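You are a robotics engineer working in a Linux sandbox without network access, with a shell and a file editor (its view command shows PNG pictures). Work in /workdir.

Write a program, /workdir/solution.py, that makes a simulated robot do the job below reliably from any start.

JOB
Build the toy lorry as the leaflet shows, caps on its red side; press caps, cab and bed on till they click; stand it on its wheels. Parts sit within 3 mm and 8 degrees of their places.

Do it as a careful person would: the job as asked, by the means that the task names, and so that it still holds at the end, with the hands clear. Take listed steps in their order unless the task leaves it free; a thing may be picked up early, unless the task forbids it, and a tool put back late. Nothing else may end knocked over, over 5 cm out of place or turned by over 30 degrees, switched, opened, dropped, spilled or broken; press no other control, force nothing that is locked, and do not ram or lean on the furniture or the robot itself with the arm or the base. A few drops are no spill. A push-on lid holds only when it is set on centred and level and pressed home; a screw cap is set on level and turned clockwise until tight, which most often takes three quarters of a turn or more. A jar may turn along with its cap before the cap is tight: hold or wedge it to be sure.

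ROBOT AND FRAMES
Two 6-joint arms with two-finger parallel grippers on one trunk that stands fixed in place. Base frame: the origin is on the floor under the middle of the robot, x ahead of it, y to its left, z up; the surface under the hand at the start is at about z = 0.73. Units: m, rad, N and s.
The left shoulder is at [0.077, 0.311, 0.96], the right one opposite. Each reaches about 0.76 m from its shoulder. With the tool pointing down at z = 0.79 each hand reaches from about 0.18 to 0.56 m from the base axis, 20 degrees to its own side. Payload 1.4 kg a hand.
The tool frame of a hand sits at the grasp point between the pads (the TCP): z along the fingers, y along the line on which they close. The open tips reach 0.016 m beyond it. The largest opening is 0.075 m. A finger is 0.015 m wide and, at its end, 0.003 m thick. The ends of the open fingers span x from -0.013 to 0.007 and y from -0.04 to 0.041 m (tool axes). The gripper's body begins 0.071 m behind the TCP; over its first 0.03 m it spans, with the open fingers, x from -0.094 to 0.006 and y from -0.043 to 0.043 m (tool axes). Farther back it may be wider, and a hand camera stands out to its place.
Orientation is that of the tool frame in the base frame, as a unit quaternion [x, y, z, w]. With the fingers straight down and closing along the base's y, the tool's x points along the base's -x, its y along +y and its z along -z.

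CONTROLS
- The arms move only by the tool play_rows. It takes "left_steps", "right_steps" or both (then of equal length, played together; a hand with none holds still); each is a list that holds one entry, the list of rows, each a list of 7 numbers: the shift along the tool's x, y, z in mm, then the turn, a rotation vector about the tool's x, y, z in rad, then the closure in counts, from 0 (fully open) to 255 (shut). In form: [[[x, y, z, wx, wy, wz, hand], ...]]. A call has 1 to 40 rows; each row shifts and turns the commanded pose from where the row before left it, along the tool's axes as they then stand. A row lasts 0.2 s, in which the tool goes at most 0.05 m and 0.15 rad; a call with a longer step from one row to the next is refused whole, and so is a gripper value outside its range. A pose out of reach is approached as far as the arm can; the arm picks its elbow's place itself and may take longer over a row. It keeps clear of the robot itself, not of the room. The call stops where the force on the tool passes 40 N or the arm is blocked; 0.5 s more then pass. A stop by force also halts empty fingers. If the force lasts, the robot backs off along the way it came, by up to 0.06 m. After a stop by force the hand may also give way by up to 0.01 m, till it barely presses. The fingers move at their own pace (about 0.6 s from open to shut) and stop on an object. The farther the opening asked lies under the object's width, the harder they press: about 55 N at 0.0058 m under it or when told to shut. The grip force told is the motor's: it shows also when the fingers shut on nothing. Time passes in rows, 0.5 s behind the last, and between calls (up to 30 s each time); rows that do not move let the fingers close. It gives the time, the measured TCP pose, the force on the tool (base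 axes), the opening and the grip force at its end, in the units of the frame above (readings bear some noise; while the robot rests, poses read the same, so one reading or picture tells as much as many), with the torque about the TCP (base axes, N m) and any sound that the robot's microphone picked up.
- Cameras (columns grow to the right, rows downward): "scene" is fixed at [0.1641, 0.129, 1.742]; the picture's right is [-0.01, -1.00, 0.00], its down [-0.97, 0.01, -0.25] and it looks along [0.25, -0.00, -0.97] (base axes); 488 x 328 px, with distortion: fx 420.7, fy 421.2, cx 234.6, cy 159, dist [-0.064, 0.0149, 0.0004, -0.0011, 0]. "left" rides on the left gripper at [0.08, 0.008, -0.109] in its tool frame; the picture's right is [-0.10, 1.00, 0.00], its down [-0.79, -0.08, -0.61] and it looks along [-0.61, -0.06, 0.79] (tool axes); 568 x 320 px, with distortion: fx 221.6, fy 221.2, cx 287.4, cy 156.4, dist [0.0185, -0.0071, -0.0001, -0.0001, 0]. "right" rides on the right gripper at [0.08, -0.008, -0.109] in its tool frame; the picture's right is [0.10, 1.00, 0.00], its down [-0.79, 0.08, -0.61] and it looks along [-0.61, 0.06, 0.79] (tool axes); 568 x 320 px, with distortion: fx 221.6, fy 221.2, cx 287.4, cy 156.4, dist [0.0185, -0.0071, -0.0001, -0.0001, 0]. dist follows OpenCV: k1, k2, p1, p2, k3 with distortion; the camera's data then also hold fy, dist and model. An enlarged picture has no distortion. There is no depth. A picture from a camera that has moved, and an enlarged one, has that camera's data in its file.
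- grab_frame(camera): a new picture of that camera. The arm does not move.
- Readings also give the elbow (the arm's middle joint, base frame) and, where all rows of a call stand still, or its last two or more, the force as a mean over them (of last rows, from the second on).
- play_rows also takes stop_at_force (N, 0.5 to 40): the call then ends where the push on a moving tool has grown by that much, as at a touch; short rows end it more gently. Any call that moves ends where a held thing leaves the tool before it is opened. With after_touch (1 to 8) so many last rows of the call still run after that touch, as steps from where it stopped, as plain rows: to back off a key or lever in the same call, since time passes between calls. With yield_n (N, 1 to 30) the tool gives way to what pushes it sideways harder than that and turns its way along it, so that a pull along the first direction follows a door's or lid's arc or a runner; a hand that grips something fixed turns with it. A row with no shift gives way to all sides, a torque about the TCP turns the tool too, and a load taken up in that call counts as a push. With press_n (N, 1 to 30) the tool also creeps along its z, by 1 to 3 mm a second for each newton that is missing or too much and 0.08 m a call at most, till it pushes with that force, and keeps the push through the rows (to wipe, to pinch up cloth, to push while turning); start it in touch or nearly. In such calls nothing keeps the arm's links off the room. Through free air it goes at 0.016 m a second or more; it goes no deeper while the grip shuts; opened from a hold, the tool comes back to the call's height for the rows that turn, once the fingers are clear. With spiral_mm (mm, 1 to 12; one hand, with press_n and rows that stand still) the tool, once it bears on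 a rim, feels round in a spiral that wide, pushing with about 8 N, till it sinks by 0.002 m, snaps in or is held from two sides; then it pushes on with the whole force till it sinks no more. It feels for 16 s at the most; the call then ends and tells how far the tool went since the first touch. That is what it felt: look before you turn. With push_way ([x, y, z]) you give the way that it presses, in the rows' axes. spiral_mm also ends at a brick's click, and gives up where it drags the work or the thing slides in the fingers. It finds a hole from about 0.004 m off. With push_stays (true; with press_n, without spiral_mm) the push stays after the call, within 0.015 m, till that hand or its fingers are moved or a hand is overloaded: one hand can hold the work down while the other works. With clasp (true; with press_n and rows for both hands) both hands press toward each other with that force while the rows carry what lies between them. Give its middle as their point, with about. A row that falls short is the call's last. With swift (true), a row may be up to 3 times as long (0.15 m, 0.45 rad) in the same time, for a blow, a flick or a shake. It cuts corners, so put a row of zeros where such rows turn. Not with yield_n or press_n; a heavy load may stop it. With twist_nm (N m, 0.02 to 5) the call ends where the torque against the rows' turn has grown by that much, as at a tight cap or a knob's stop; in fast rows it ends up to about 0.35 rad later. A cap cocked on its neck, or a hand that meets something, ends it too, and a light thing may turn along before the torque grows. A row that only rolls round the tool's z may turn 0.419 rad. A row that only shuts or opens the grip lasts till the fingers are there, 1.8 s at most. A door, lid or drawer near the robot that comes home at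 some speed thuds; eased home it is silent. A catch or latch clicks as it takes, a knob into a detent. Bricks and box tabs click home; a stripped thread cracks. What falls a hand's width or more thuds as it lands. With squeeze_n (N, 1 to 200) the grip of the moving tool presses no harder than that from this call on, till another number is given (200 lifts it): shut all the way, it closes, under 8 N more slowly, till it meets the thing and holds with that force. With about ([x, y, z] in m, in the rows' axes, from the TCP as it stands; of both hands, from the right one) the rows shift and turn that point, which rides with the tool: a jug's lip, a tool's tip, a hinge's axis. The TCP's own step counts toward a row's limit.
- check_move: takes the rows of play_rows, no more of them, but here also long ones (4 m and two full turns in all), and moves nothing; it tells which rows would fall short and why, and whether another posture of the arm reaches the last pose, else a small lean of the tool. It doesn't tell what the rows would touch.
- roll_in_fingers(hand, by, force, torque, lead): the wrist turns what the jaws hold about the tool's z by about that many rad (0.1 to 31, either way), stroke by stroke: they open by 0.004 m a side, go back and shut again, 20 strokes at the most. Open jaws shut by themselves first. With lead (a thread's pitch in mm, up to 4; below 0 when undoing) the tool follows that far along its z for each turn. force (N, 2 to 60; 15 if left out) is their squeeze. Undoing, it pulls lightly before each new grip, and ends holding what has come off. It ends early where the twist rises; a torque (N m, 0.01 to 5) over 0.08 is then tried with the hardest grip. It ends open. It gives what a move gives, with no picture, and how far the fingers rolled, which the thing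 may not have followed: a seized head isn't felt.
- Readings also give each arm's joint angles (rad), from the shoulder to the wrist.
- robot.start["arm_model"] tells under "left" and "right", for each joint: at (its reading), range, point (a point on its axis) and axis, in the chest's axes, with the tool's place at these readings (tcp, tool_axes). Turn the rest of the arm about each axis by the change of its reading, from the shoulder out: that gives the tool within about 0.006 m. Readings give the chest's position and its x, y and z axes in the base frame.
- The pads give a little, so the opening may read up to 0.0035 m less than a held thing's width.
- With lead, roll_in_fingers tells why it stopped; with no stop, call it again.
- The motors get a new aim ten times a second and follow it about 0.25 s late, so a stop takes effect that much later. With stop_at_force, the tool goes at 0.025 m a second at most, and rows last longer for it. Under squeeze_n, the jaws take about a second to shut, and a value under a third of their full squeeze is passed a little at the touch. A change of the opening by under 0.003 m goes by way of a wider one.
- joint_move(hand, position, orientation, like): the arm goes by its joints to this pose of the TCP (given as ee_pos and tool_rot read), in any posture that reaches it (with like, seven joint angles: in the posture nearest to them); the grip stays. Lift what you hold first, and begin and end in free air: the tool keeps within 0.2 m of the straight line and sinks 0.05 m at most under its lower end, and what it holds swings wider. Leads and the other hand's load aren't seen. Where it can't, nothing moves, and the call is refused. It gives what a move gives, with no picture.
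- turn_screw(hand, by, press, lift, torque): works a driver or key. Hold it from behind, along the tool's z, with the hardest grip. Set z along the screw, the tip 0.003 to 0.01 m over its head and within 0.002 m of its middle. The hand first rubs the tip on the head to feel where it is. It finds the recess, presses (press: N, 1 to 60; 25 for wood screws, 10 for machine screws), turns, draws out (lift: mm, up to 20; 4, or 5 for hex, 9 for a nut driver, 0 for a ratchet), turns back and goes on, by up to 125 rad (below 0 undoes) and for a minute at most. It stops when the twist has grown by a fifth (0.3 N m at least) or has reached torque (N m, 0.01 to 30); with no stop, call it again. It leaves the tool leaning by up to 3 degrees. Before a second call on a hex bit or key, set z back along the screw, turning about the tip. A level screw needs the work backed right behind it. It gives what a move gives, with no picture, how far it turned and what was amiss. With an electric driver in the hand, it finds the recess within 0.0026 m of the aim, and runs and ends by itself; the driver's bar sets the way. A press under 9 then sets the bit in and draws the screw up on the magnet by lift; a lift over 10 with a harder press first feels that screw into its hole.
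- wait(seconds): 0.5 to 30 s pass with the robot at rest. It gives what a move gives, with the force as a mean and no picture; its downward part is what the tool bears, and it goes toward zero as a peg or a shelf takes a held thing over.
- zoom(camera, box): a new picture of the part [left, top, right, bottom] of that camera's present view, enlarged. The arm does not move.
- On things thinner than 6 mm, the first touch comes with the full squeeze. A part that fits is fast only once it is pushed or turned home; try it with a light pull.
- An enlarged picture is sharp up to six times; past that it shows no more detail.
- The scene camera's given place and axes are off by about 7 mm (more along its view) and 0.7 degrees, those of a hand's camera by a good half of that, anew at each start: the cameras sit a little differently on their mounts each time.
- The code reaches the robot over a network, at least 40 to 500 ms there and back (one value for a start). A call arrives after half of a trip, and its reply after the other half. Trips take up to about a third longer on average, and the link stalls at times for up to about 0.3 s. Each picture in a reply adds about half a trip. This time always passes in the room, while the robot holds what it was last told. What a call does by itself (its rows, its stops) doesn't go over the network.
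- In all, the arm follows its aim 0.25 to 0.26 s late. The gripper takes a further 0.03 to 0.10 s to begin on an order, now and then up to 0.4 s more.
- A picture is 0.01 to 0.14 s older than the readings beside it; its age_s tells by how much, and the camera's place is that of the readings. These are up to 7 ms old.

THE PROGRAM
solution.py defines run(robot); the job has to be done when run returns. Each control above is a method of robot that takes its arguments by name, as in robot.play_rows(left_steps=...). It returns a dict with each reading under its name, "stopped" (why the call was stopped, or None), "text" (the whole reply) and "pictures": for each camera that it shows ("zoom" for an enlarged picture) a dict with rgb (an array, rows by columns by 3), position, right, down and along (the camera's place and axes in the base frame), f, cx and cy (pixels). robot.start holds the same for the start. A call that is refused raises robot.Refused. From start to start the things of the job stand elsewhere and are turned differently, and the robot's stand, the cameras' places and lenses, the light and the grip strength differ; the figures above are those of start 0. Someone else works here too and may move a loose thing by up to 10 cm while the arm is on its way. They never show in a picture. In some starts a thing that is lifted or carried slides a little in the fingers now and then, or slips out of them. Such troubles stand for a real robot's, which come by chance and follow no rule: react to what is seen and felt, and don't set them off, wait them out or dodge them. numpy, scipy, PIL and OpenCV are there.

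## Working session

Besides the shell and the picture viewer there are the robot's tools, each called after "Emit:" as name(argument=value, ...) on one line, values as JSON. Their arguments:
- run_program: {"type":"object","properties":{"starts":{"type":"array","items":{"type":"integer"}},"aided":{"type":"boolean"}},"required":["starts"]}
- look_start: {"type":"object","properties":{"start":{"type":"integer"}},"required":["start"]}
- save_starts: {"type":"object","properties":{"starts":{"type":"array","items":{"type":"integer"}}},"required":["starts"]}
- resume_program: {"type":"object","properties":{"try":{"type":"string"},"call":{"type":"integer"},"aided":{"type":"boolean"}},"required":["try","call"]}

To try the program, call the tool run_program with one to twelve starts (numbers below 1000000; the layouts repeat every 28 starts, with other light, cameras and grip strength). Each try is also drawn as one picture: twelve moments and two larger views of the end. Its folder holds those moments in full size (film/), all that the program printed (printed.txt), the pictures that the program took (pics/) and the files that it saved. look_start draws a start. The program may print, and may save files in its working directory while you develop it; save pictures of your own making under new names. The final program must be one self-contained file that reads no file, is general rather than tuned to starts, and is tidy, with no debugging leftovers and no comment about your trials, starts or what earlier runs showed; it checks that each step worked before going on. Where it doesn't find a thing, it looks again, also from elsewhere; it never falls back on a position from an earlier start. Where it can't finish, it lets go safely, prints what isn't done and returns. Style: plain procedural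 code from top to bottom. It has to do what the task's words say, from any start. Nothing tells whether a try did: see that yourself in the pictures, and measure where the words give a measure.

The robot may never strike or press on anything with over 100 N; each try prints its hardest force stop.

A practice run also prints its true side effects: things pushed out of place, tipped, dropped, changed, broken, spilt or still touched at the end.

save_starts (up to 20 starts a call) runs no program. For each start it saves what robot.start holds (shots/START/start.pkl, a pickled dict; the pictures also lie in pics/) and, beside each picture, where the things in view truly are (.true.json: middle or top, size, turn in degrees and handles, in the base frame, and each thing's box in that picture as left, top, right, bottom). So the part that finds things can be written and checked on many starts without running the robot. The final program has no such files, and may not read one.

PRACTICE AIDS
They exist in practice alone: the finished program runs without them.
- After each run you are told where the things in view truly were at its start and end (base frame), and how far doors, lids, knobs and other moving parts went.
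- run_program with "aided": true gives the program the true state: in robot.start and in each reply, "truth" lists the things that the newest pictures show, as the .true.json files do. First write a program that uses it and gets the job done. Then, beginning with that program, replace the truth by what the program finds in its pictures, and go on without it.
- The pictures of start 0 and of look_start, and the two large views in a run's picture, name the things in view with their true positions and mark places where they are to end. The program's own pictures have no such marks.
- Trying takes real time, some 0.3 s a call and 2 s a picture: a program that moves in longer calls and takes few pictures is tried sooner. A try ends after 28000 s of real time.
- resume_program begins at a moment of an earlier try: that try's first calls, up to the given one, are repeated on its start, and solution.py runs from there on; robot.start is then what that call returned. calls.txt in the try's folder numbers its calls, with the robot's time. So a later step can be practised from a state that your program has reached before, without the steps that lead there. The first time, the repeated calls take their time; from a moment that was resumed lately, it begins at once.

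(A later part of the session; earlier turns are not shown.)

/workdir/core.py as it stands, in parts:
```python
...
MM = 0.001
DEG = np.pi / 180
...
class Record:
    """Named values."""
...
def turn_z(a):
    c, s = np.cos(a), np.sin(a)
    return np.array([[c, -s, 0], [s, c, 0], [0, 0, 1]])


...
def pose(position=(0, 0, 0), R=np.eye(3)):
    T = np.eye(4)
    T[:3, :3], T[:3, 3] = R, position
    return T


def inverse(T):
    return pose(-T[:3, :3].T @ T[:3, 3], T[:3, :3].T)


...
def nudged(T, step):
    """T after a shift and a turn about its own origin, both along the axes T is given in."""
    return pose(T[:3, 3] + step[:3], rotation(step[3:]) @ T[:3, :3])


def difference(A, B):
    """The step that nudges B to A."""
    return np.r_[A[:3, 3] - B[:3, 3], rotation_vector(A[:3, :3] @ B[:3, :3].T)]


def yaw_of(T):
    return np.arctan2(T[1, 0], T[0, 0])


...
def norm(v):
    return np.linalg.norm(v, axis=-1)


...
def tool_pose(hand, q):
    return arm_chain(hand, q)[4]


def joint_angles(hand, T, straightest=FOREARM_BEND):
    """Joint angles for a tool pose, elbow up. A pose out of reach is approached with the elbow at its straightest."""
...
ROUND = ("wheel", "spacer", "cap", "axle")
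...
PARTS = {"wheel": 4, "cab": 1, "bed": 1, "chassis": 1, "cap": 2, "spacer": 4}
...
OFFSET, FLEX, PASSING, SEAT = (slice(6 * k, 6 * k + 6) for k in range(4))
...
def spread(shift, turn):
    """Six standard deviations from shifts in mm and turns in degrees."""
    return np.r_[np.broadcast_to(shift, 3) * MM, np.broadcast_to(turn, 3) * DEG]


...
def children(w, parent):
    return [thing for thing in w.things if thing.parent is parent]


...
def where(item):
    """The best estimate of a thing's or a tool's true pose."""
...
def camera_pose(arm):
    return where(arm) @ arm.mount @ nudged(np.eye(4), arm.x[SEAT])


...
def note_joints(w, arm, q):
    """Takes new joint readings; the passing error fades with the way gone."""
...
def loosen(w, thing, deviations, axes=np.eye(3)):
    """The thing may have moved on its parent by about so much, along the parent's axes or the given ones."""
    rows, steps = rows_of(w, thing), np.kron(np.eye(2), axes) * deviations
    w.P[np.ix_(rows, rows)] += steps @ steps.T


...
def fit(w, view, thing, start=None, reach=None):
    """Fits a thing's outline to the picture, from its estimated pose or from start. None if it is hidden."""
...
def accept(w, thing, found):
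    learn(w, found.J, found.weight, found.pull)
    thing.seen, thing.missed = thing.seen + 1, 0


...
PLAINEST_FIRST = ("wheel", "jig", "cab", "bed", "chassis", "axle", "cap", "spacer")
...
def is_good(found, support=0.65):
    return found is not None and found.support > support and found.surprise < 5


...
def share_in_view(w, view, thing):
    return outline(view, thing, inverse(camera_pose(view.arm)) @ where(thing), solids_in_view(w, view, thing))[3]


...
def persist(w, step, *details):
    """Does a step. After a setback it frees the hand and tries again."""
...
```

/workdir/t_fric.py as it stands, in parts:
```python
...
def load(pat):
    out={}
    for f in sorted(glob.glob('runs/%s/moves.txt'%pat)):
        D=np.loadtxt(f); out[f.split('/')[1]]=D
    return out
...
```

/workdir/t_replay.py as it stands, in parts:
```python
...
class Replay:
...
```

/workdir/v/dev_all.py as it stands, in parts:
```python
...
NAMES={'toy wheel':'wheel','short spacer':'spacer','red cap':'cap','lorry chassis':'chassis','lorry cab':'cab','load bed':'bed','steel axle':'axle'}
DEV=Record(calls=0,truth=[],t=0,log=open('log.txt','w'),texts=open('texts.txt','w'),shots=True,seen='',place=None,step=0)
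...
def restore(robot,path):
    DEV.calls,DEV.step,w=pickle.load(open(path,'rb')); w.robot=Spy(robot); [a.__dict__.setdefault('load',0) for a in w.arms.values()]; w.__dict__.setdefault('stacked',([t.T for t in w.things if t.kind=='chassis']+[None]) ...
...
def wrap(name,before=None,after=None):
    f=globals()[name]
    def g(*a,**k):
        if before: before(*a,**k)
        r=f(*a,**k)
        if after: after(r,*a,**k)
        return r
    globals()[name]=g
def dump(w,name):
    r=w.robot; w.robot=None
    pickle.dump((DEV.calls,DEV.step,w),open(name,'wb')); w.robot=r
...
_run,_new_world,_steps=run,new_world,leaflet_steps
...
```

```bash
cd /workdir && cut -c1-230 runs/032_start23/log.txt
```

```text
  60    90 offsets [-4.6 -1.4 -0.3 -6.2 -1.9 -0.3] sd [0.1 0.5 0.9 0.3 0.1 0.2] flex [ 0.   1.7  1.  11.   0.4  0. ]
  62    93 start q [-12.4  44.3  69.2  58.6  19.1 -15.7] a-q [ -4.3   3.9   6.  -12.6   5.3  -9.3] shift [-1.1  2.6  0.3] joints [ 0.2 -0.6  0.9 -0.4 -0.3  0.2]  whe jig cha axl axl spa
  63    93 start q [-12.5  44.3  69.2  58.5  19.1 -15.7] a-q [ -4.1   4.    5.9 -12.2   5.4  -9. ] shift [-1.1  2.7  0.3] joints [ 0.2 -0.6  0.9 -0.4 -0.3  0.2]  whe jig cha axl axl spa
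  65    96 sweep 60 q [-12.5  48.2  60.7  63.   18.8 -16.2] a-q [ -4.2  16.2 -12.    6.8  -0.7  -5.1] shift [-1.5  2.7 -0.1] joints [ 0.2 -0.8  1.3 -0.6 -0.3  0.2]  whe jig cha axl axl spa
  67    98       q [-12.5  48.3  60.6  63.   18.8 -16.2] a-q [ -4.   15.7 -11.2   6.7  -0.7  -5. ] shift [-1.5  2.7 -0. ] joints [ 0.2 -0.7  1.2 -0.5 -0.3  0.1]  whe jig cha axl axl spa
  69   100 sweep 50 q [-12.6  53.9  49.4  68.6  19.  -16.1] a-q [-3.1 11.7  0.5  0.9  4.7  4.9] shift [-3.   3.5 -0.4] joints [ 0.2 -1.5  2.8 -1.3 -0.3  0.1]  whe jig cha axl axl spa spa
  71   102       q [-12.6  54.   49.3  68.7  19.  -16.1] a-q [-3.1 11.2  1.9  0.1  4.7  4.9] shift [-3.3  3.5 -0.7] joints [ 0.2 -1.7  3.2 -1.6 -0.3  0.1]  whe jig cha axl axl spa spa
  73   104 sweep 44 q [-12.5  56.8  43.7  71.6  19.1 -16. ] a-q [-3.2  9.2  4.2 -3.5  3.7  5.5] shift [-5.2  3.3 -0.9] joints [ 0.1 -2.4  4.7 -2.2 -0.3  0.1]  whe jig cha axl axl spa spa
  75   106       q [-12.5  56.8  43.6  71.7  19.1 -16. ] a-q [-3.3  8.4  5.6 -4.2  3.7  5.4] shift [-5.2  3.3 -1.1] joints [ 0.1 -2.5  4.8 -2.3 -0.3  0.1]  whe jig cha axl axl spa spa
  77   108 sweep 38 q [-12.6  59.8  37.1  74.6  18.8 -15.9] a-q [-2.2  6.4 16.1 -5.5 -1.4  4.1] shift [-7.   3.9 -1.7] joints [ 0.1 -3.6  7.1 -3.3 -0.3  0. ]  whe jig cha axl axl spa spa
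  79   111       q [-12.6  59.7  37.2  74.6  18.8 -15.9] a-q [-2.2  6.6 15.1 -5.4 -1.5  4. ] shift [-7.1  4.2 -1.9] joints [ 0.2 -3.7  7.4 -3.4 -0.2  0. ]  whe jig cha axl axl spa spa
  81   112 sweep 33 q [-12.4  63.5  30.8  78.3  19.  -16. ] a-q [  0.5 -18.4  48.7 -27.2   5.4  -3.8] shift [-5.   0.9  4.4] joints [-0.1 -5.2  8.9 -4.7 -0.3  0.1]  whe jig cha axl axl spa spa
  83   115       q [-12.3  63.3  32.1  78.   19.  -16. ] a-q [  0.1 -14.7  25.6 -20.7   5.4  -4.1] shift [-12.6   2.3  -3.4] joints [-0.2 -5.5 11.2 -4.8 -0.4 -0.1]  whe jig cha axl axl spa spa
  85   117 sweep 28 q [-12.5  65.7  26.9  79.6  19.1 -16. ] a-q [ -3.3 -34.4  37.1 -19.6   3.7  -4.2] shift [-10.4   3.    1.2] joints [-0.1 -5.5 10.2 -3.9 -0.4 -0.2]  whe jig cha axl axl spa spa
  87   119       q [-12.5  65.7  27.4  79.6  19.1 -16. ] a-q [ -3.6 -34.6  28.2 -20.3   3.9  -4.3] shift [-16.4   6.1  -4.1] joints [ 0.1 -5.8 12.1 -4.  -0.1  0.1]  whe jig axl axl
  89   121 sweep 25 q [-12.6  67.2  21.7  82.9  18.7 -16. ] a-q [ -2.2 -56.2  81.5 -49.5  -0.1  -3.5] shift [-8.   0.9  6.9] joints [-0.4 -4.8  7.7 -2.5 -0.9 -0.4]  whe jig axl axl
  91   123       q [-12.6  63.9  26.4  79.8  18.7 -16. ] a-q [-2.6  1.  -1.7  4.6 -0.2 -4. ] shift [-16.3   5.4  -5. ] joints [ 0.1 -1.2  3.3  2.1  0.  -0.3]  whe jig spa
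  93   125 sweep 28 q [-12.6  64.7  28.4  79.6  19.  -16. ] a-q [-0.9 -2.8  3.  -5.6  6.2 -3.7] shift [-18.8   4.1  -3.5] joints [-0.3 -4.8 10.  -2.1 -0.8 -0.8]  whe jig axl
  95   128       q [-12.6  64.7  28.3  79.7  19.  -16. ] a-q [-0.9 -3.6  5.2 -6.5  6.2 -3.7] shift [-15.2   4.3  -2.8] joints [-0.1 -1.5  3.5  1.6 -0.3 -0.5]  whe jig spa
  97   129 sweep 33 q [-12.4  61.9  31.7  77.9  19.1 -16. ] a-q [  1.4 -18.6  29.2 -21.6   4.4  -3.7] shift [-19.7   4.9  -9.6] joints [-0.1 -5.6 12.6 -4.2 -0.3 -0.2]  whe jig cha axl axl spa
  99   132       q [-12.4  62.1  31.2  78.1  19.1 -16. ] a-q [  1.5 -21.8  38.6 -24.7   4.7  -3.4] shift [-14.8   3.5  -4.3] joints [-0.1 -5.9 12.1 -4.9 -0.3 -0.1]  whe jig cha axl axl spa spa
 101   134 sweep 38 q [-12.5  57.9  39.4  73.9  18.9 -16. ] a-q [ -2.4   7.6   5.1 -10.5  -2.1  -4. ] shift [-22.    7.8 -17.8] joints [ 0.1 -4.4 12.1 -4.1 -0.3 -0.1]  whe jig cha axl axl spa
 103   136       q [-12.6  57.9  38.9  73.8  18.9 -16. ] a-q [-2.   7.5 14.4 -9.9 -2.1 -3.3] shift [-8.2  4.5 -2.4] joints [ 0.2 -4.   7.9 -3.7 -0.3  0.1]  whe jig cha axl axl spa spa
 105   138 sweep 44 q [-12.4  55.9  45.   70.7  19.1 -16. ] a-q [ 1.3 18.3 -4.6  3.6  3.8 -3.5] shift [-5.7  2.3 -1.2] joints [-0.  -2.4  4.7 -2.3 -0.3  0.2]  whe jig cha axl axl spa spa
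 107   140       q [-12.4  55.9  45.   70.7  19.1 -16. ] a-q [ 1.3 17.8 -3.5  3.3  3.8 -3.5] shift [-5.6  2.3 -1.2] joints [-0.  -2.3  4.6 -2.2 -0.3  0.2]  whe jig cha axl axl spa spa
 109   142 sweep 50 q [-12.5  54.5  49.6  68.6  18.9 -16. ] a-q [-2.8 -0.5  7.6 -2.6 -2.8 -4. ] shift [-3.1  2.9 -0.3] joints [ 0.1 -1.4  2.6 -1.2 -0.3  0.1]  whe jig cha axl axl spa spa
 111   144       q [-12.5  54.5  49.6  68.6  18.9 -16. ] a-q [-2.8 -0.9  7.6 -2.7 -2.8 -4.1] shift [-3.1  2.8 -0.2] joints [ 0.1 -1.4  2.6 -1.2 -0.3  0.1]  whe jig cha axl axl spa spa
 113   146 sweep 60 q [-12.6  49.6  60.2  63.3  19.  -16. ] a-q [ -1.5 -19.2   6.   -3.7   4.1  -4.5] shift [-1.1  2.8 -0.1] joints [ 0.2 -0.6  1.  -0.4 -0.3  0.2]  whe jig cha axl axl spa
 115   149       q [-12.5  49.6  60.2  63.2  19.1 -16. ] a-q [ -2.5 -19.3   5.6  -3.5   4.1  -4.8] shift [-1.4  2.3  0.2] joints [ 0.1 -0.6  1.  -0.3 -0.3  0.2]  whe jig cha axl axl spa
 119   157 fast 0 q [-12.5  74.2  31.4  67.9  18.8 -15.8] a-q [ -2.4 -26.3  36.4 -31.    7.3  -7.1] shift [0. 0. 0.] joints [-0.  0.  0.  0.  0. -0.] 
 120   157 fast 1 q [-12.5  74.1  31.6  67.6  18.8 -15.8] a-q [ -2.3 -25.4  32.8 -24.5   7.4  -7.2] shift [27.3 20.5 30.3] joints [ 1.7 -2.9 -1.4 -1.2 -3.   4.3]  axl
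 121   157 fast 2 q [-12.5  74.1  31.6  67.4  18.8 -15.8] a-q [ -2.2 -25.2  31.8 -22.    7.4  -7.1] shift [11.7 -0.5 27.2] joints [ 0.1 -5.6  5.1 -4.2 -0.8  0.2]  jig axl axl spa spa
 122   157 fast 3 q [-12.5  74.1  31.7  67.4  18.8 -15.8] a-q [ -2.2 -25.2  31.1 -21.2   7.3  -7.1] shift [-2.4  1.6  8.4] joints [ 0.1 -5.8  9.7 -5.3 -0.3  0.3]  jig axl axl spa spa
 123   157 fast 4 q [-12.5  74.   32.3  67.2  18.8 -15.8] a-q [ -2.3 -23.   19.5 -18.5   7.4  -7.1] shift [-15.5   6.8  -1. ] joints [ 0.1 -4.5  9.1 -2.4 -0.4  0.1]  jig axl
 124   157 fast 5 q [-12.5  74.   32.4  67.2  18.8 -15.8] a-q [ -2.3 -22.9  19.3 -18.3   7.4  -7.1] shift [-21.6  11.5   0.7] joints [ 0.4 -9.2 18.1 -7.6 -0.2  0.5]  jig axl
 128   168 fast 0 q [-12.6  62.5  33.   77.2  18.4 -15.9] a-q [ -0.2  -1.6   4.2 -17.   13.8  -3.8] shift [20.1 -7.5 41.5] joints [-0.3 -3.2 -2.6 -2.5 -0.8 -1.1]  cha spa
 129   168 fast 1 q [-12.6  62.6  32.8  76.7  18.4 -15.9] a-q [-0.1 -2.8  7.1 -8.6 13.8 -3.6] shift [16.3 -5.6 28. ] joints [-0.3 -1.  -4.  -0.8 -0.9 -0.1]  jig axl spa spa
 130   168 fast 2 q [-12.6  62.5  32.9  76.6  18.4 -15.9] a-q [-0.1 -2.4  5.9 -6.9 13.8 -3.6] shift [ 2.1  1.1 11. ] joints [ 0.1 -4.2  5.6 -3.9 -0.3  0.2]  whe jig cha axl axl spa spa
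 131   168 fast 3 q [-12.6  62.5  33.3  76.6  18.4 -15.9] a-q [-0.3 -2.2 -2.5 -6.3 13.8 -4.1] shift [-9.5  3.8 -2.5] joints [ 0.  -4.7  9.4 -4.2 -0.4  0. ]  whe jig cha axl axl spa spa
 132   168 fast 4 q [-12.6  62.5  33.3  76.6  18.4 -15.9] a-q [-0.3 -2.2 -2.4 -6.3 13.8 -4.1] shift [-9.4  3.8 -2.6] joints [ 0.1 -4.7  9.4 -4.2 -0.3  0.1]  whe jig cha axl axl spa spa
 133   168 fast 5 q [-12.6  62.5  33.3  76.6  18.4 -15.9] a-q [-0.3 -2.3 -2.2 -6.5 13.8 -4.1] shift [-9.5  3.8 -2.5] joints [ 0.  -4.7  9.5 -4.2 -0.4  0. ]  whe jig cha axl axl spa spa
 137   180 fast 0 q [-12.5  56.7  42.   72.3  18.6 -15.7] a-q [ -2.4   6.1  38.6 -27.2  11.1  -7.6] shift [ 6.7  0.  12.1] joints [ 0.1 -1.7  0.6 -1.7 -0.3  0.2]  whe jig cha axl axl spa spa
 138   180 fast 1 q [-12.4  56.7  42.3  72.1  18.6 -15.7] a-q [ -3.    6.8  32.3 -23.8  10.8  -7.8] shift [-4.5  3.1 -1. ] joints [ 0.1 -2.3  4.4 -2.  -0.3  0.1]  whe jig cha axl axl spa spa
 139   180 fast 2 q [-12.4  56.7  42.3  72.1  18.6 -15.7] a-q [ -3.    6.7  32.2 -23.7  10.8  -7.8] shift [-4.4  3.1 -0.9] joints [ 0.1 -2.2  4.2 -1.9 -0.3  0.1]  whe jig cha axl axl spa spa
 140   180 fast 3 q [-12.4  56.6  42.4  72.   18.6 -15.7] a-q [ -3.    7.2  31.1 -23.3  10.8  -7.7] shift [-4.4  3.2 -1. ] joints [ 0.1 -2.2  4.3 -2.  -0.3  0.1]  whe jig cha axl axl spa spa
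 141   180 fast 4 q [-12.4  56.6  42.4  72.   18.6 -15.7] a-q [ -3.    7.   31.  -23.3  10.7  -7.8] shift [-4.5  3.3 -1.1] joints [ 0.1 -2.3  4.5 -2.2 -0.3  0.1]  whe jig cha axl axl spa spa
 142   180 fast 5 q [-12.4  56.7  42.4  72.   18.6 -15.7] a-q [ -3.    6.8  31.2 -23.6  10.8  -7.7] shift [-4.5  3.1 -1. ] joints [ 0.1 -2.3  4.4 -2.1 -0.3  0.1]  whe jig cha axl axl spa spa
 146   191 fast 0 q [-12.5  66.6  42.4  62.2  18.8 -15.6] a-q [ -2.3   4.6  35.9 -24.8   8.2  -9.9] shift [4.3 1.6 9.9] joints [ 0.2 -2.6  3.  -2.5 -0.3  0.2]  whe jig axl axl spa spa
 147   191 fast 1 q [-12.5  66.6  42.8  62.2  18.8 -15.6] a-q [ -2.4   5.3  29.  -24.6   8.1 -10.2] shift [-6.1  4.5  0.2] joints [ 0.2 -3.1  5.8 -2.7 -0.4  0.1]  whe jig axl axl spa spa
 148   191 fast 2 q [-12.5  66.6  42.8  62.3  18.8 -15.6] a-q [ -2.4   5.   29.4 -25.    8.1 -10.2] shift [-6.2  4.5  0.1] joints [ 0.2 -3.1  5.9 -2.8 -0.4  0.1]  whe jig axl axl spa spa
 149   191 fast 3 q [-12.5  66.7  42.8  62.3  18.8 -15.6] a-q [ -2.3   4.6  29.8 -25.1   8.1 -10. ] shift [-6.2  4.6  0.2] joints [ 0.2 -3.1  5.8 -2.7 -0.4  0.1]  whe jig axl axl spa spa
 150   191 fast 4 q [-12.5  66.6  42.8  62.2  18.8 -15.6] a-q [ -2.2   5.1  28.7 -24.7   8.1  -9.9] shift [-6.1  4.6  0. ] joints [ 0.2 -3.   5.8 -2.7 -0.4  0.2]  whe jig axl axl spa spa
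 151   191 fast 5 q [-12.5  66.6  42.8  62.2  18.8 -15.6] a-q [ -2.2   4.8  28.9 -24.7   8.1  -9.9] shift [-6.2  4.6  0.2] joints [ 0.2 -3.1  5.9 -2.8 -0.4  0.1]  whe jig axl axl spa spa
 155   199 slow 0 q [-12.5  72.2  32.2  67.   19.  -16.1] a-q [ -3.7  -1.3  45.6 -20.2  11.5   6.1] shift [-4.4  2.5  5.3] joints [ 0.1 -5.8 10.3 -5.5 -0.3  0.2]  jig axl axl spa spa
 156   199 slow 1 q [-12.6  72.3  32.6  67.   19.  -16.1] a-q [ -3.2  -2.4  37.8 -20.2  11.6   6.3] shift [-13.4   5.5  -0.8] joints [ 0.  -5.6 11.1 -4.3 -0.7  0.1]  jig axl axl
 157   199 slow 2 q [-12.6  72.3  32.6  67.   19.  -16.1] a-q [ -3.2  -2.7  38.4 -20.7  11.6   6.3] shift [-18.3  11.1   0.6] joints [ 0.5 -8.7 16.9 -7.3 -0.4  0.4]  jig axl axl
 158   199 slow 3 q [-12.6  72.3  32.7  67.   19.  -16.1] a-q [ -3.1  -1.9  36.3 -19.5  11.6   6.3] shift [-13.4   5.8  -0.7] joints [ 0.  -5.7 11.3 -4.3 -0.7  0.1]  jig axl axl
```

Emit:
save_starts(starts=[15,20,21,22,23,24,25,26,27])

```text
shots/15: start.pkl, pics/000_scene.true.json, pics/000_right.true.json, pics/000_left.true.json
shots/20: start.pkl, pics/000_scene.true.json, pics/000_right.true.json, pics/000_left.true.json
shots/21: start.pkl, pics/000_scene.true.json, pics/000_right.true.json, pics/000_left.true.json
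shots/22: start.pkl, pics/000_scene.true.json, pics/000_right.true.json, pics/000_left.true.json
shots/23: start.pkl, pics/000_scene.true.json, pics/000_right.true.json, pics/000_left.true.json
shots/24: start.pkl, pics/000_scene.true.json, pics/000_right.true.json, pics/000_left.true.json
shots/25: start.pkl, pics/000_scene.true.json, pics/000_right.true.json, pics/000_left.true.json
shots/26: start.pkl, pics/000_scene.true.json, pics/000_right.true.json, pics/000_left.true.json
shots/27: start.pkl, pics/000_scene.true.json, pics/000_right.true.json, pics/000_left.true.json
```

```bash
cd /workdir; ls shots/23 shots/23/pics; python3 -c "
import json,glob
for f in glob.glob('shots/23/pics/*scene*.true.json'): 
    for t in json.load(open(f)): print(t)
" | cut -c1-260 | head -30; ls *.py
```

```text
shots/23:
pics
start.pkl

shots/23/pics:
000_left.json
000_left.png
000_left.true.json
000_right.json
000_right.png
000_right.true.json
000_scene.json
000_scene.png
000_scene.true.json
time_s
things
an1.py
an2.py
an3.py
build.py
core.py
kin0.py
lib.py
meas.py
mont.py
p_a.py
p_b.py
p_c.py
p_stiff.py
p_survey.py
solution.py
t_cal.py
t_col.py
t_dense.py
t_det.py
t_dim.py
t_err.py
t_fing.py
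t_fing2.py
t_fric.py
t_lag.py
t_lag2.py
t_list.py
t_m.py
t_off.py
t_plan.py
t_rect.py
t_replay.py
t_stand.py
t_stat.py
t_stiff.py
t_why.py
```

```bash
cd /workdir && cat > t_true.py <<'E'
"""usage: t_true.py run start upto -> v/true_run.pkl : (hand, q read, true tool pose by PnP on the true things, info)"""
import sys,copy
exec(open('/workdir/t_replay.py').read())
run,start,upto=sys.argv[1],sys.argv[2],int(sys.argv[3])
truth=json.load(open('/workdir/shots/%s/pics/000_scene.true.json'%start))['things']
truth=[(NAMES[t['name']],np.array(t['centre']),t['yaw']) for t in truth if t['name'] in NAMES]
DEV.shots=False
OUT=[]; VIEWS=[]; S=Record(G=None)
def align(w):
    A=[];B=[]
    for t in w.things:
        if t.kind in ('wheel','spacer','cap','cab','bed','axle','chassis'):
            c=where(t)[:3,3]; k=min([x for x in truth if x[0]==t.kind],key=lambda x:norm(x[1][:2]-c[:2]))
            if norm(k[1][:2]-c[:2])<0.055: A.append(c[:2]);B.append(k[1][:2])
    A,B=np.array(A),np.array(B); a,b=A-A.mean(0),B-B.mean(0)
    ang=np.arctan2(np.sum(a[:,0]*b[:,1]-a[:,1]*b[:,0]),np.sum(a*b)); R=turn_z(ang)
    G=pose(np.r_[B.mean(0)-R[:2,:2]@A.mean(0),0],R)
    print('align %.2f deg'%(ang/DEG),G[:2,3]/MM,'res',norm(A@R[:2,:2].T+G[:2,3]-B)/MM)
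    return G
def pnp(w,view):
    r=w.robot; w.robot=None; view,v=copy.deepcopy((view,w)); w.robot=r
    a=view.arm; note_joints(v,a,view.q)
    if children(v,a): return
    seat0=a.mount@nudged(np.eye(4),a.x[SEAT]); C0=S.G@camera_pose(a)
    v.P[:]=0; use=[]
    for t in children(v,v.table):
        t.T=inverse(where(v.table))@S.G@where(t)
        if t.kind=='jig':
            ax=[x[1] for x in truth if x[0]=='axle']; m=(ax[0]+ax[1])/2; d=ax[0]-ax[1]; y=np.arctan2(d[1],d[0])
            y+=np.pi*(np.cos(y-yaw_of(t.T))<0); t.T=pose((*m[:2],0),turn_z(y)); use+=[t]+[c for c in children(v,t) if c.kind=='axle']
        elif t.kind in PARTS:
            k=min([x for x in truth if x[0]==t.kind],key=lambda x:norm(x[1][:2]-t.T[:2,3]))
            if norm(k[1][:2]-t.T[:2,3])<0.008 and t.T[2,3]<0.002:
                t.T[:3,3]=(*k[1][:2],0); use.append(t); loosen(v,t,spread((0.3,0.3,0.1),(0,0,0 if t.kind in ROUND else 1)))
    a.mount=inverse(where(a))@C0; a.x[SEAT]=0; rows=a.rows[SEAT]; v.P[rows,rows]=spread(8,1.5)**2
    view.opening=0.0; n=[]
    for kind in PLAINEST_FIRST:
        for t in [t for t in use if t.kind==kind]:
            if share_in_view(v,view,t)<0.5: continue
            fo=fit(v,view,t); fo=fo and fit(v,view,t,fo.pose,5)
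            if is_good(fo,0.75): accept(v,t,fo); n.append(t.kind[:3])
    sd=np.sqrt(np.diag(v.P)[rows])
    if len(n)>=3 and sd[:3].max()<0.0025 and sd[3:].max()<0.5*DEG:
        OUT.append((a.hand,view.q,camera_pose(a)@inverse(seat0),view.call,n,sd,v.P[np.ix_(rows,rows)],seat0))
def _k(v,w,arm,about=None):
    if about is None: VIEWS.append(v)
wrap('picture',after=_k)
def _s(r,w):
    S.G=align(w)
    for v in VIEWS: pnp(w,v)
wrap('survey',after=_s)
def _lr(r,w,arm,about=None):
    if S.G is not None and about is None: pnp(w,VIEWS[-1])
wrap('look_round',after=_lr)
d='/workdir/runs/'+run
w=restore(Replay(d,upto),sorted(glob.glob(d+'/w*.pkl'))[0])
try:
    for st in _steps()[DEV.step:]: persist(w,*st[1:])
except Stop: pass
pickle.dump(OUT,open('/workdir/v/true_%s.pkl'%run,'wb'))
for hand,q,T,c,n,sd,_,_ in sorted(OUT,key=lambda o:o[0]):
    d=difference(T,tool_pose(hand,q)); R=T[:3,:3]
    print(hand[0],'%3d'%c,(q/DEG).round(),'pos',d[:3]/MM,'rot',d[3:]/DEG,'rot tool',R.T@d[3:]/DEG,'dq',(joint_angles(hand,T)-q)/DEG,len(n))
E
(OMP_NUM_THREADS=1 python3 t_true.py 031_start23 23 258 > v/t23.txt 2>&1 &
OMP_NUM_THREADS=1 python3 t_true.py 031_start22 22 400 > v/t22.txt 2>&1; wait); cut -c1-200 v/t23.txt; cut -c1-200 v/t22.txt
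```

```text
align 3.74 deg [-6.9 -1.8] res [0.5 2.3 1.1 1.4 0.8 1.2 0.6 0.3 0.3 0.8 0.8 0.7 0.6 0.8 0.9]
Setback: the spacer does not show under the fingers.
l  26 [ 12.   6. 103.  81.   1.   1.] pos [ 0.9 10.  -3. ] rot [ 3.5 -6.7 -0.7] rot tool [-2.3 -7.2  0.4] dq [ 0.7 -5.9  4.8 -6.2 -2.2  1.1] 8
l  28 [-22.   6. 103.  81.  -0.   0.] pos [-1.4 -8.3 -4.8] rot [-0.8 -7.5 -0.7] rot tool [-2.2 -7.3  0.3] dq [-3.2 -6.   5.3 -6.5 -2.  -2.7] 11
l  30 [-55.  32.  65.  82.   0.  -1.] pos [-13.9 -19.   -1.1] rot [-4.4 -5.1 -0.6] rot tool [-1.6 -6.5  0.7] dq [-3.9 -4.9  7.  -8.5 -2.1 -3.2] 8
l  32 [-28.  31.  66.  81.  -0.  -0.] pos [ -5.1 -13.1  -0.4] rot [-1.4 -6.8 -0.6] rot tool [-1.9 -6.7  0.6] dq [-2.9 -6.6  9.3 -9.3 -2.3 -2.2] 10
l  34 [-2. 32. 65. 82.  0. -0.] pos [ 1.1 -0.7  2.5] rot [ 1.9 -6.4 -0.5] rot tool [-2.1 -6.3  0.6] dq [-1.  -6.6  8.7 -8.4 -2.2 -0.3] 6
l  39 [-37.  32.  66.  87.   2.  80.] pos [ -6.3 -15.6   1.2] rot [-2.5 -6.5 -0.5] rot tool [-6.9  0.8  0.5] dq [-3.2 -6.   8.6 -9.3 -2.  -2.8] 6
l  44 [-23.  33.  65.  88.   3.   1.] pos [ -4.  -10.9  -3.8] rot [-0.7 -7.1 -0.9] rot tool [-2.4 -6.7  1. ] dq [-2.8 -7.  10.  -9.8 -2.3 -1.9] 9
l  52 [-37.  31.  67.  87.   2. -80.] pos [ -8.1 -15.3  -2. ] rot [-2.4 -6.6 -0.7] rot tool [ 6.2 -3.3  0.7] dq [-3.5 -6.1  8.7 -9.3 -2.2 -2.9] 7
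l  65 [-13.  72.  34.  65.  19. -16.] pos [-10.2  -2.8   6.4] rot [ 0.8 -7.3 -0.3] rot tool [-0.5 -6.7  2.8] dq [ -1.3 -14.8  27.  -19.3  -2.6  -0.6] 4
l  74 [-18.  25. 123.   8.  -2.  -7.] pos [-2.9 -7.7 12.7] rot [-0.3 -6.8  0. ] rot tool [-0.8 -6.7  0.5] dq [-2.4 -5.2  6.6 -7.9 -2.8 -1.3] 5
l 169 [-25.   0. 151.  22.  16.  43.] pos [-0.7 -7.3  4.6] rot [-0.8 -7.2 -0.1] rot tool [-6.1 -3.2  2.2] dq [-4.3 -7.1  5.4 -6.  -3.4 -3.8] 4
r  12 [-12.   6. 103.  81.   0.  -0.] pos [ 2.7 -0.1  4.3] rot [0.7 2.7 2.5] rot tool [ 0.4  2.8 -2.5] dq [ 0.7  2.9 -3.3  3.1  0.3 -1.8] 8
r  14 [ 22.   6. 103.  82.  -0.  -0.] pos [ 4.4 -5.4  2.6] rot [-1.1  2.4  2.5] rot tool [ 0.5  2.7 -2.4] dq [-0.6  2.7 -2.7  2.7  0.7 -3. ] 7
r  18 [28. 31. 66. 81.  0. -0.] pos [ 2.4 -6.6 -1. ] rot [-1.8  2.4  2.6] rot tool [ 0.4  3.  -2.6] dq [-0.5  3.1 -4.2  4.   0.5 -3.1] 10
r  20 [ 2. 32. 66. 81.  0. -0.] pos [ 1.7 -1.6  1.3] rot [-0.4  3.1  2.6] rot tool [ 0.3  3.1 -2.6] dq [ 0.2  4.1 -6.2  5.2  0.4 -2.4] 8
r  57 [ 46.  33.  64.  79.  -1. -77.] pos [ 4.8 -9.6 -1.2] rot [-2.7  1.5  2.4] rot tool [-2.8  1.2 -2.4] dq [-1.1  2.  -2.7  3.7  0.7 -3.5] 10
align 0.83 deg [-3.2 -1.6] res [0.3 0.5 0.3 1.  0.4 1.2 1.2 0.4 0.4 0.5 0.1 0.2 0.3 0.8 0.2]
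l  28 [-22.   6. 105.  81.   0.  -0.] pos [-1.2 -4.8 -3. ] rot [ 0.  -3.8  3.6] rot tool [-0.7 -3.5 -3.8] dq [-0.9 -2.9  2.7 -3.2 -0.7 -4.7] 12
l  30 [-55.  31.  66.  81.  -0.  -1.] pos [-6.7 -9.  -2.4] rot [-1.1 -2.2  3.6] rot tool [-1.2 -2.2 -3.6] dq [-1.7 -1.4  2.5 -3.1 -1.4 -5.2] 10
l  32 [-28.  33.  65.  82.  -0.   0.] pos [-2.8 -5.6 -0.2] rot [-0.5 -3.   3.6] rot tool [-1.  -2.9 -3.6] dq [-0.9 -3.2  4.6 -4.2 -1.1 -4.5] 13
l  34 [-2. 31. 67. 81.  0. -1.] pos [ 1.3 -1.1  1.6] rot [ 0.2 -2.7  3.6] rot tool [-0.4 -2.7 -3.6] dq [ 0.  -2.6  3.2 -3.3 -0.5 -3.6] 8
r  12 [-12.   6. 103.  81.  -0.   0.] pos [ 3.   0.9 -0.2] rot [ 1.3 -1.2 -1. ] rot tool [-1.7 -0.9  0.7] dq [-0.8 -0.2 -0.  -0.6 -1.5 -0. ] 11
r  16 [55. 32. 66. 82.  0. -0.] pos [-1.4 -0.6 -1.3] rot [ 0.6  0.6 -1.1] rot tool [-0.8 -0.2  1.1] dq [-0.3 -0.6  1.2 -0.8 -0.8  0.7] 8
r  18 [28. 32. 65. 81.  0.  0.] pos [-2.9  0.8  0.7] rot [ 1.   0.2 -0.8] rot tool [-0.9 -0.3  0.9] dq [-0.2 -0.9  1.2 -0.6 -0.9  0.7] 10
r  20 [ 2. 31. 66. 81.  0.  0.] pos [ 0.8 -0.   1.1] rot [ 1.3 -0.1 -0.9] rot tool [-1.3 -0.2  0.9] dq [-0.6  0.1 -0.4  0.2 -1.3  0.3] 12
r  22 [-24.  32.  66.  81.   0.  -0.] pos [ 1.  -1.1  2.1] rot [ 1.3 -0.8 -1. ] rot tool [-1.5 -0.2  1.1] dq [-0.8  0.2 -0.8  0.4 -1.5  0.3] 6
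r  40 [ 14.  61.  59.  20. -10. -14.] pos [-2.1 -3.9 -0.7] rot [ 1.2  0.9 -0.1] rot tool [-1.1  0.2  1. ] dq [-0.7 -0.2  0.5  0.3 -1.5  0.3] 4
r  72 [ 32.  13. 137.  11.   2.   1.] pos [-1.3 -1.9  0.1] rot [ 1.1  0.7 -0.6] rot tool [-1.1 -0.   1. ] dq [-1.  -0.4  0.5 -0.1 -1.4  0.1] 5
r 102 [ 37.  35. 104.  15.  19.  32.] pos [-0.3 -1.5 -0.7] rot [ 1.2  1.  -0.3] rot tool [-0.9  1.   0.8] dq [-0.8 -0.1  0.2  0.1 -1.6  0.2] 5
r 131 [ 21.  25. 121.   3.   3.   3.] pos [-1.8 -0.3  1.1] rot [1.4 0.8 0. ] rot tool [-1.3  0.3  0.8] dq [-0.7 -0.4  0.1  0.5 -1.7  0.2] 6
r 202 [60. 51. 77. 22.  0. -2.] pos [-1.3 -4.8 -2.1] rot [-0.1  1.2 -0.2] rot tool [-0.8  0.7  0.7] dq [-0.5 -0.3  0.9  0.1 -1.   0.3] 4
r 351 [  2.   5. 146.  21. -27. -73.] pos [-0.1 -0.8  1.4] rot [ 1.1  0.4 -0.5] rot tool [-0.3 -1.   0.8] dq [-1.   0.1 -0.3  0.8 -1.2 -0.4] 3
```

```bash
cd /workdir; wc -l t_cal.py meas.py an3.py; sed -n 1,60p t_cal.py | cut -c1-200; ls *.pkl v/*.pkl | head -30
```

```text
  16 t_cal.py
  22 meas.py
  45 an3.py
  83 total
from t_dim import *
import time
for s in sys.argv[1:]:
    log=pickle.load(open(f'runs/005_start{s}/log.pkl','rb'))
    w=world(); truth_things(w,log); add_thing(w,'stand',None,np.eye(4),spread(0,0)); G={h:gains(log,h) for h in HANDS}
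    order=['wheel','bed','cab','chassis','jig','cap','spacer','axle','stand']
    sur=[]
    for i,l in enumerate(log):
        v=mkview(w,l,'pic',G[l['h']]); first=True
        for t in sorted(w.things[1:],key=lambda t:order.index(t.kind))[:8]:
            f=fit(w,v,t)
            if f is None or f.share<0.6: continue
            if f.support<.8: f=fit(w,v,t,f.pose,6)
            if f and f.support>0.8 and f.surprise<7: accept(w,t,f); sur.append((first,f.surprise)); first=False
    sur=np.array(sur); print(s,len(sur),'first',np.percentile(sur[sur[:,0]>0,1],[50,90,100]),'rest',np.percentile(sur[sur[:,0]==0,1],[50,90,100]))
    for a in w.arms.values(): print(a.x[:6]/DEG,a.x[FLEX]*1e3,a.x[SEAT][:3]/MM,a.x[SEAT][3:]*1e3,np.sqrt(np.diag(w.P)[a.rows[SEAT]])*1e3)
v/true_031_start22.pkl
v/true_031_start23.pkl
v/w.pklls: cannot access '*.pkl': No such file or directory
```

```bash
cd /workdir && export OMP_NUM_THREADS=1; ( for s in 21 24 25; do python3 t_true.py 031_start$s $s 430 > v/t$s.txt 2>&1; done & for s in 26 27; do python3 t_true.py 031_start$s $s 430 > v/t$s.txt 2>&1; done; CORE=/workdir/v/core_028.py DEVF=/workdir/v/dev_028.py python3 t_true.py 028_start15 15 430 > v/t15.txt 2>&1; wait ); for s in 21 24 15; do cut -c1-170 v/t$s.txt; done; grep align v/t2[5-7].txt | cut -c1-150
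```

```text
align -0.68 deg [-3.2  1.9] res [1.3 0.9 0.5 0.8 0.3 0.4 1.1 0.6 0.4 0.4 1.6 0.2 0.8 0.6 1.7]
l  26 [ 12.   6. 103.  82.   0.   0.] pos [ 2.9  1.2 -0.5] rot [ 0.8 -0.6  2.7] rot tool [-0.2 -0.7 -2.7] dq [ 0.4 -0.  -0.1 -0.6 -0.3 -2.3] 8
l  28 [-22.   6. 103.  81.   0.  -0.] pos [ 2.1 -0.9  0.3] rot [ 1.  -1.1  2.6] rot tool [-0.8 -0.7 -2.8] dq [-0.1 -0.1 -0.2 -0.4 -0.8 -2.8] 12
l  30 [-55.  31.  66.  81.  -0.  -0.] pos [-0.7  0.8 -0.9] rot [ 0.5 -0.9  2.6] rot tool [-1.1 -0.1 -2.6] dq [-0.2 -0.4  0.8 -0.5 -1.1 -2.8] 7
l  32 [-28.  32.  66.  81.  -0.   0.] pos [ 1.5 -1.   2.8] rot [ 1.  -0.2  2.8] rot tool [-1.1  0.3 -2.7] dq [-0.2  0.9 -2.   1.4 -1.1 -2.9] 10
l 269 [ -7.   1. 150.  19.  16.  54.] pos [-1.7  2.6  0.9] rot [0.1 0.4 2.7] rot tool [-0.6  0.3 -2.7] dq [ 0.5 -0.6  0.3  0.1 -0.5 -2.3] 3
r  12 [-12.   6. 103.  81.  -0.  -0.] pos [ 1.3 -4.8 -0.9] rot [-1.4 -2.3  2.5] rot tool [ 1.3 -2.6 -2.3] dq [ 0.2 -1.8  1.4 -2.1  1.2 -2.2] 10
r  14 [ 23.   5. 104.  81.  -0.   1.] pos [ 3.1  1.9 -0.8] rot [-0.3 -2.9  2.5] rot tool [ 1.7 -2.6 -2.3] dq [ 1.5 -1.5  1.  -2.1  1.5 -0.8] 11
r  16 [55. 32. 65. 82. -0.  0.] pos [-0.1  7.7 -0.2] rot [ 0.2 -2.8  2.2] rot tool [ 2.1 -1.8 -2.3] dq [ 1.7 -0.3  0.3 -1.7  2.1 -0.6] 8
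r  18 [28. 31. 67. 81.  0. -1.] pos [1.3 4.9 0.7] rot [-0.9 -2.5  2.4] rot tool [ 1.9 -1.8 -2.4] dq [ 1.5 -1.1  1.3 -2.   1.9 -0.9] 10
r  20 [ 2. 32. 66. 81.  0.  0.] pos [ 1.5 -0.9  1.5] rot [-1.4 -2.2  2.5] rot tool [ 1.5 -2.1 -2.5] dq [ 0.7 -2.   2.4 -2.6  1.5 -1.8] 7
r  40 [54. 44. 86. 32. -3. -3.] pos [-1.5  4.3  0.4] rot [-0.1 -3.2  2. ] rot tool [ 2.  -1.6 -2.8] dq [ 1.4 -0.9  1.8 -2.6  2.3 -1.4] 3
r  69 [61. 57. 63. 30. -1.  3.] pos [-2.6  4.1 -0.1] rot [-0.4 -3.1  1.3] rot tool [ 1.8 -1.3 -2.5] dq [ 1.3 -0.5  1.4 -2.1  2.5 -1.4] 3
r 106 [ 23.  27. 115.  27. -17. -47.] pos [0.2 2.1 1.9] rot [-1.3 -3.1  2. ] rot tool [ 2.4  0.4 -3. ] dq [ 1.4 -1.6  2.  -2.4  2.2 -1.1] 8
align -1.51 deg [-2.3  0.8] res [0.7 0.9 0.7 0.7 0.8 0.6 1.6 0.3 0.4 0.5 1.4 0.8 0.6 0.7 0.6]
l  26 [ 12.   6. 103.  81.  -0.  -0.] pos [2.3 0.3 0.4] rot [-0.2  1.  -2.3] rot tool [-0.4  1.   2.3] dq [-0.6  1.4 -1.3  0.9 -0.3  1.7] 9
l  28 [-22.   6. 104.  82.   0.  -0.] pos [4.9 2.2 1.3] rot [ 0.8  1.  -2.4] rot tool [-0.8  1.2  2.2] dq [-0.1  1.8 -1.9  1.3 -0.8  2.2] 9
l  30 [-55.  32.  66.  81.   0.  -0.] pos [ 6.5  3.8 -0.4] rot [ 1.9  0.1 -2.3] rot tool [-0.9  1.6  2.3] dq [ 0.4  1.9 -2.7  2.3 -1.   2.7] 8
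l  32 [-28.  31.  67.  81.  -0.   0.] pos [ 1.2  1.6 -0.6] rot [ 1.4  0.6 -2.5] rot tool [-0.9  1.1  2.5] dq [-0.4  1.3 -1.7  1.5 -0.9  2.1] 12
l  34 [-2. 31. 66. 82.  0.  0.] pos [ 2.   1.8 -0.6] rot [ 0.4  1.5 -2.6] rot tool [-0.4  1.5  2.6] dq [-0.2  2.2 -3.1  2.4 -0.4  2.4] 10
l  39 [-43.  31.  68.  79.   1. -82.] pos [ 1.1  4.6 -2.2] rot [ 1.7  0.2 -2.3] rot tool [-1.5 -0.8  2.3] dq [ 0.1  1.3 -1.7  1.8 -1.   2.4] 10
l  43 [-58.  19. 130.   0.  10.  13.] pos [ 7.4  6.5 -3.6] rot [ 2.5 -1.1 -1.5] rot tool [-0.8  2.2  2.1] dq [ 0.8  1.  -1.4  2.4 -0.9  3.1] 4
l 174 [-49.  39.  90.  37.  17.  49.] pos [ 5.9  5.4 -2.4] rot [ 1.7 -0.9 -2. ] rot tool [0.2 1.9 2. ] dq [ 0.4  1.  -1.4  1.9 -1.2  2.8] 3
l 199 [-33.  29. 111.  38.  11. -94.] pos [ 0.7  3.2 -1.3] rot [ 1.2  0.1 -2.5] rot tool [-1.1 -1.   2.3] dq [ 0.1  1.  -1.6  1.8 -0.9  2.6] 3
r  12 [-12.   6. 103.  81.   0.   0.] pos [ 1.3 -3.1  1.1] rot [-2.4 -3.2 -3.4] rot tool [ 1.1 -3.6  3.6] dq [-0.4 -2.8  1.7 -2.4  1.2  3.2] 9
r  14 [ 22.   6. 103.  81.  -0.  -1.] pos [ 0.   4.6 -1.9] rot [-0.5 -4.4 -3.4] rot tool [ 1.6 -3.9  3.6] dq [ 1.3 -3.   2.5 -3.3  1.5  4.9] 10
r  16 [55. 31. 66. 82. -0.  0.] pos [-5.3  9.8 -2.6] rot [ 1.3 -3.1 -3.6] rot tool [ 1.8 -2.9  3.5] dq [ 1.8 -1.8  3.  -3.9  2.   5.3] 9
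r  18 [28. 32. 65. 82.  0. -0.] pos [-0.7  5.7  0.5] rot [ 0.3 -3.4 -3.6] rot tool [ 1.4 -3.1  3.6] dq [ 1.  -2.8  3.9 -4.   1.6  4.5] 10
r  20 [ 2. 32. 65. 82.  0.  1.] pos [ 1.7 -1.4  1.7] rot [-0.8 -3.  -3.6] rot tool [ 0.9 -3.   3.6] dq [-0.2 -2.8  3.6 -3.7  1.   3.4] 5
r  81 [53. 51. 73. 39. -3. -9.] pos [-5.6  5.2  0.7] rot [ 1.5 -2.1 -4. ] rot tool [ 2.3 -2.3  3.4] dq [ 1.3 -2.1  4.2 -4.6  2.5  4.7] 3
r 110 [52. 60. 57. 35.  3.  4.] pos [-5.7  4.9  2. ] rot [ 2.1 -1.2 -3.3] rot tool [ 1.1 -2.4  3.2] dq [ 1.  -2.5  5.  -4.7  1.8  4. ] 4
align -2.95 deg [-8.5  6.2] res [0.4 1.1 0.1 0.7 0.5 0.9 0.5 0.4 1.  0.4 0.6 0.3 0.2 0.6 0.6]
Setback: the cap is not where it was.
Setback: the cap is not where it was.
l  26 [ 12.   6. 103.  81.   0.  -0.] pos [ 1.8 -3.4  3.1] rot [-2.5  0.3  2.9] rot tool [ 2.9  0.8 -2.4] dq [ 1.3  0.9 -1.3  1.3  2.6 -1.1] 9
l  30 [-55.  31.  66.  81.  -0.   0.] pos [-1.1  7.6 -2.6] rot [0.8 2.7 2.2] rot tool [ 1.7  2.2 -2.2] dq [ 1.4  0.6  0.1  1.6  1.7 -0.8] 6
l  32 [-28.  32.  66.  81.   0.   0.] pos [-2.1  3.   0.1] rot [-1.   2.3  2. ] rot tool [ 1.9  1.6 -2. ] dq [ 1.2  0.9 -1.1  1.8  1.9 -0.7] 9
l  34 [-2. 31. 66. 81. -0. -0.] pos [ 0.5 -0.9  0.8] rot [-2.4  1.8  2. ] rot tool [ 2.4  1.7 -2. ] dq [ 1.1  2.1 -3.1  2.7  2.4 -0.9] 11
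l  36 [24. 32. 65. 82. -0.  0.] pos [ 3.4 -1.9  0.5] rot [-3.4  0.1  2. ] rot tool [ 3.   1.5 -2.1] dq [ 1.   2.4 -3.6  2.7  3.1 -1.1] 8
l  40 [  0.  18. 137.  -5.  26.  42.] pos [-4.1  1.7 -0.2] rot [-2.7  2.5  0.8] rot tool [ 2.3 -0.4 -3. ] dq [ 1.6  0.6 -1.2  2.8  2.7 -0.7] 8
l  78 [  5.  23. 124.   1.   1.   8.] pos [-1.5 -2.1 -3.1] rot [-3.2  1.7  0.6] rot tool [ 2.5  1.5 -2.1] dq [ 1.   1.1 -1.6  2.4  2.8 -1.1] 7
l 113 [-19.  23. 124.   2.  -3.   2.] pos [-3.7  3.1 -3.8] rot [-1.8  2.7  0.5] rot tool [ 2.   2.  -1.6] dq [ 1.4  0.7 -0.9  2.2  2.6 -0.5] 5
l 145 [ -1.  35. 104.   9.  -1.   3.] pos [-1.8 -0.2 -3.2] rot [-3.   1.7  0.6] rot tool [ 2.4  1.5 -2.1] dq [ 1.1  0.9 -1.4  2.1  2.9 -1.1] 5
l 216 [-19.  11. 140.   5.  18.  42.] pos [-4.5  6.2 -0.2] rot [-1.4  3.1  1.3] rot tool [ 2.3  0.2 -2.8] dq [ 2.2  0.3 -0.9  3.   2.4 -0.1] 3
l 249 [  7.  13. 140.  -4.  -5.  -2.] pos [-0.2 -3.1 -3. ] rot [-3.4  1.3  0.5] rot tool [ 2.4  2.  -2. ] dq [ 1.2  1.1 -1.6  2.2  3.1 -1.1] 3
r  16 [55. 31. 66. 81. -0.  0.] pos [-9.9 19.6  1.3] rot [ 4.  -3.6 -2.8] rot tool [ 0.7 -5.4  2.8] dq [ 2.8 -3.1  3.7 -6.   1.2  5.6] 8
r  18 [28. 33. 65. 82.  0.  1.] pos [-3.7 11.5  1.3] rot [ 1.9 -5.4 -2.9] rot tool [ 0.8 -5.6  2.9] dq [ 1.8 -5.6  7.6 -7.5  1.2  4.6] 14
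r 181 [ 48.  46.  80.  47. -16. -51.] pos [-7.2 15.6  3.1] rot [ 3.  -3.6 -3. ] rot tool [ 4.8 -2.5  1.4] dq [ 2.3 -3.5  5.8 -8.4  1.7  5.2] 3
v/t25.txt:align 0.64 deg [-3.1  2.1] res [1.  0.7 1.2 0.2 0.5 1.2 0.5 0.2 0.1 1.8 1.6 1.3 0.2 0.2 0.6]
v/t26.txt:align 2.54 deg [-0.5  1.3] res [0.6 0.5 0.6 0.7 0.8 1.9 0.9 0.5 0.5 0.9 0.8 0.7 1.7 1.1 0.8]
v/t27.txt:align -0.47 deg [ 9.6 -0.2] res [0.3 0.5 0.2 0.5 0.8 0.4 0.6 0.1 0.1 0.4 0.6 0.6 0.5 0.3 0.6]
```

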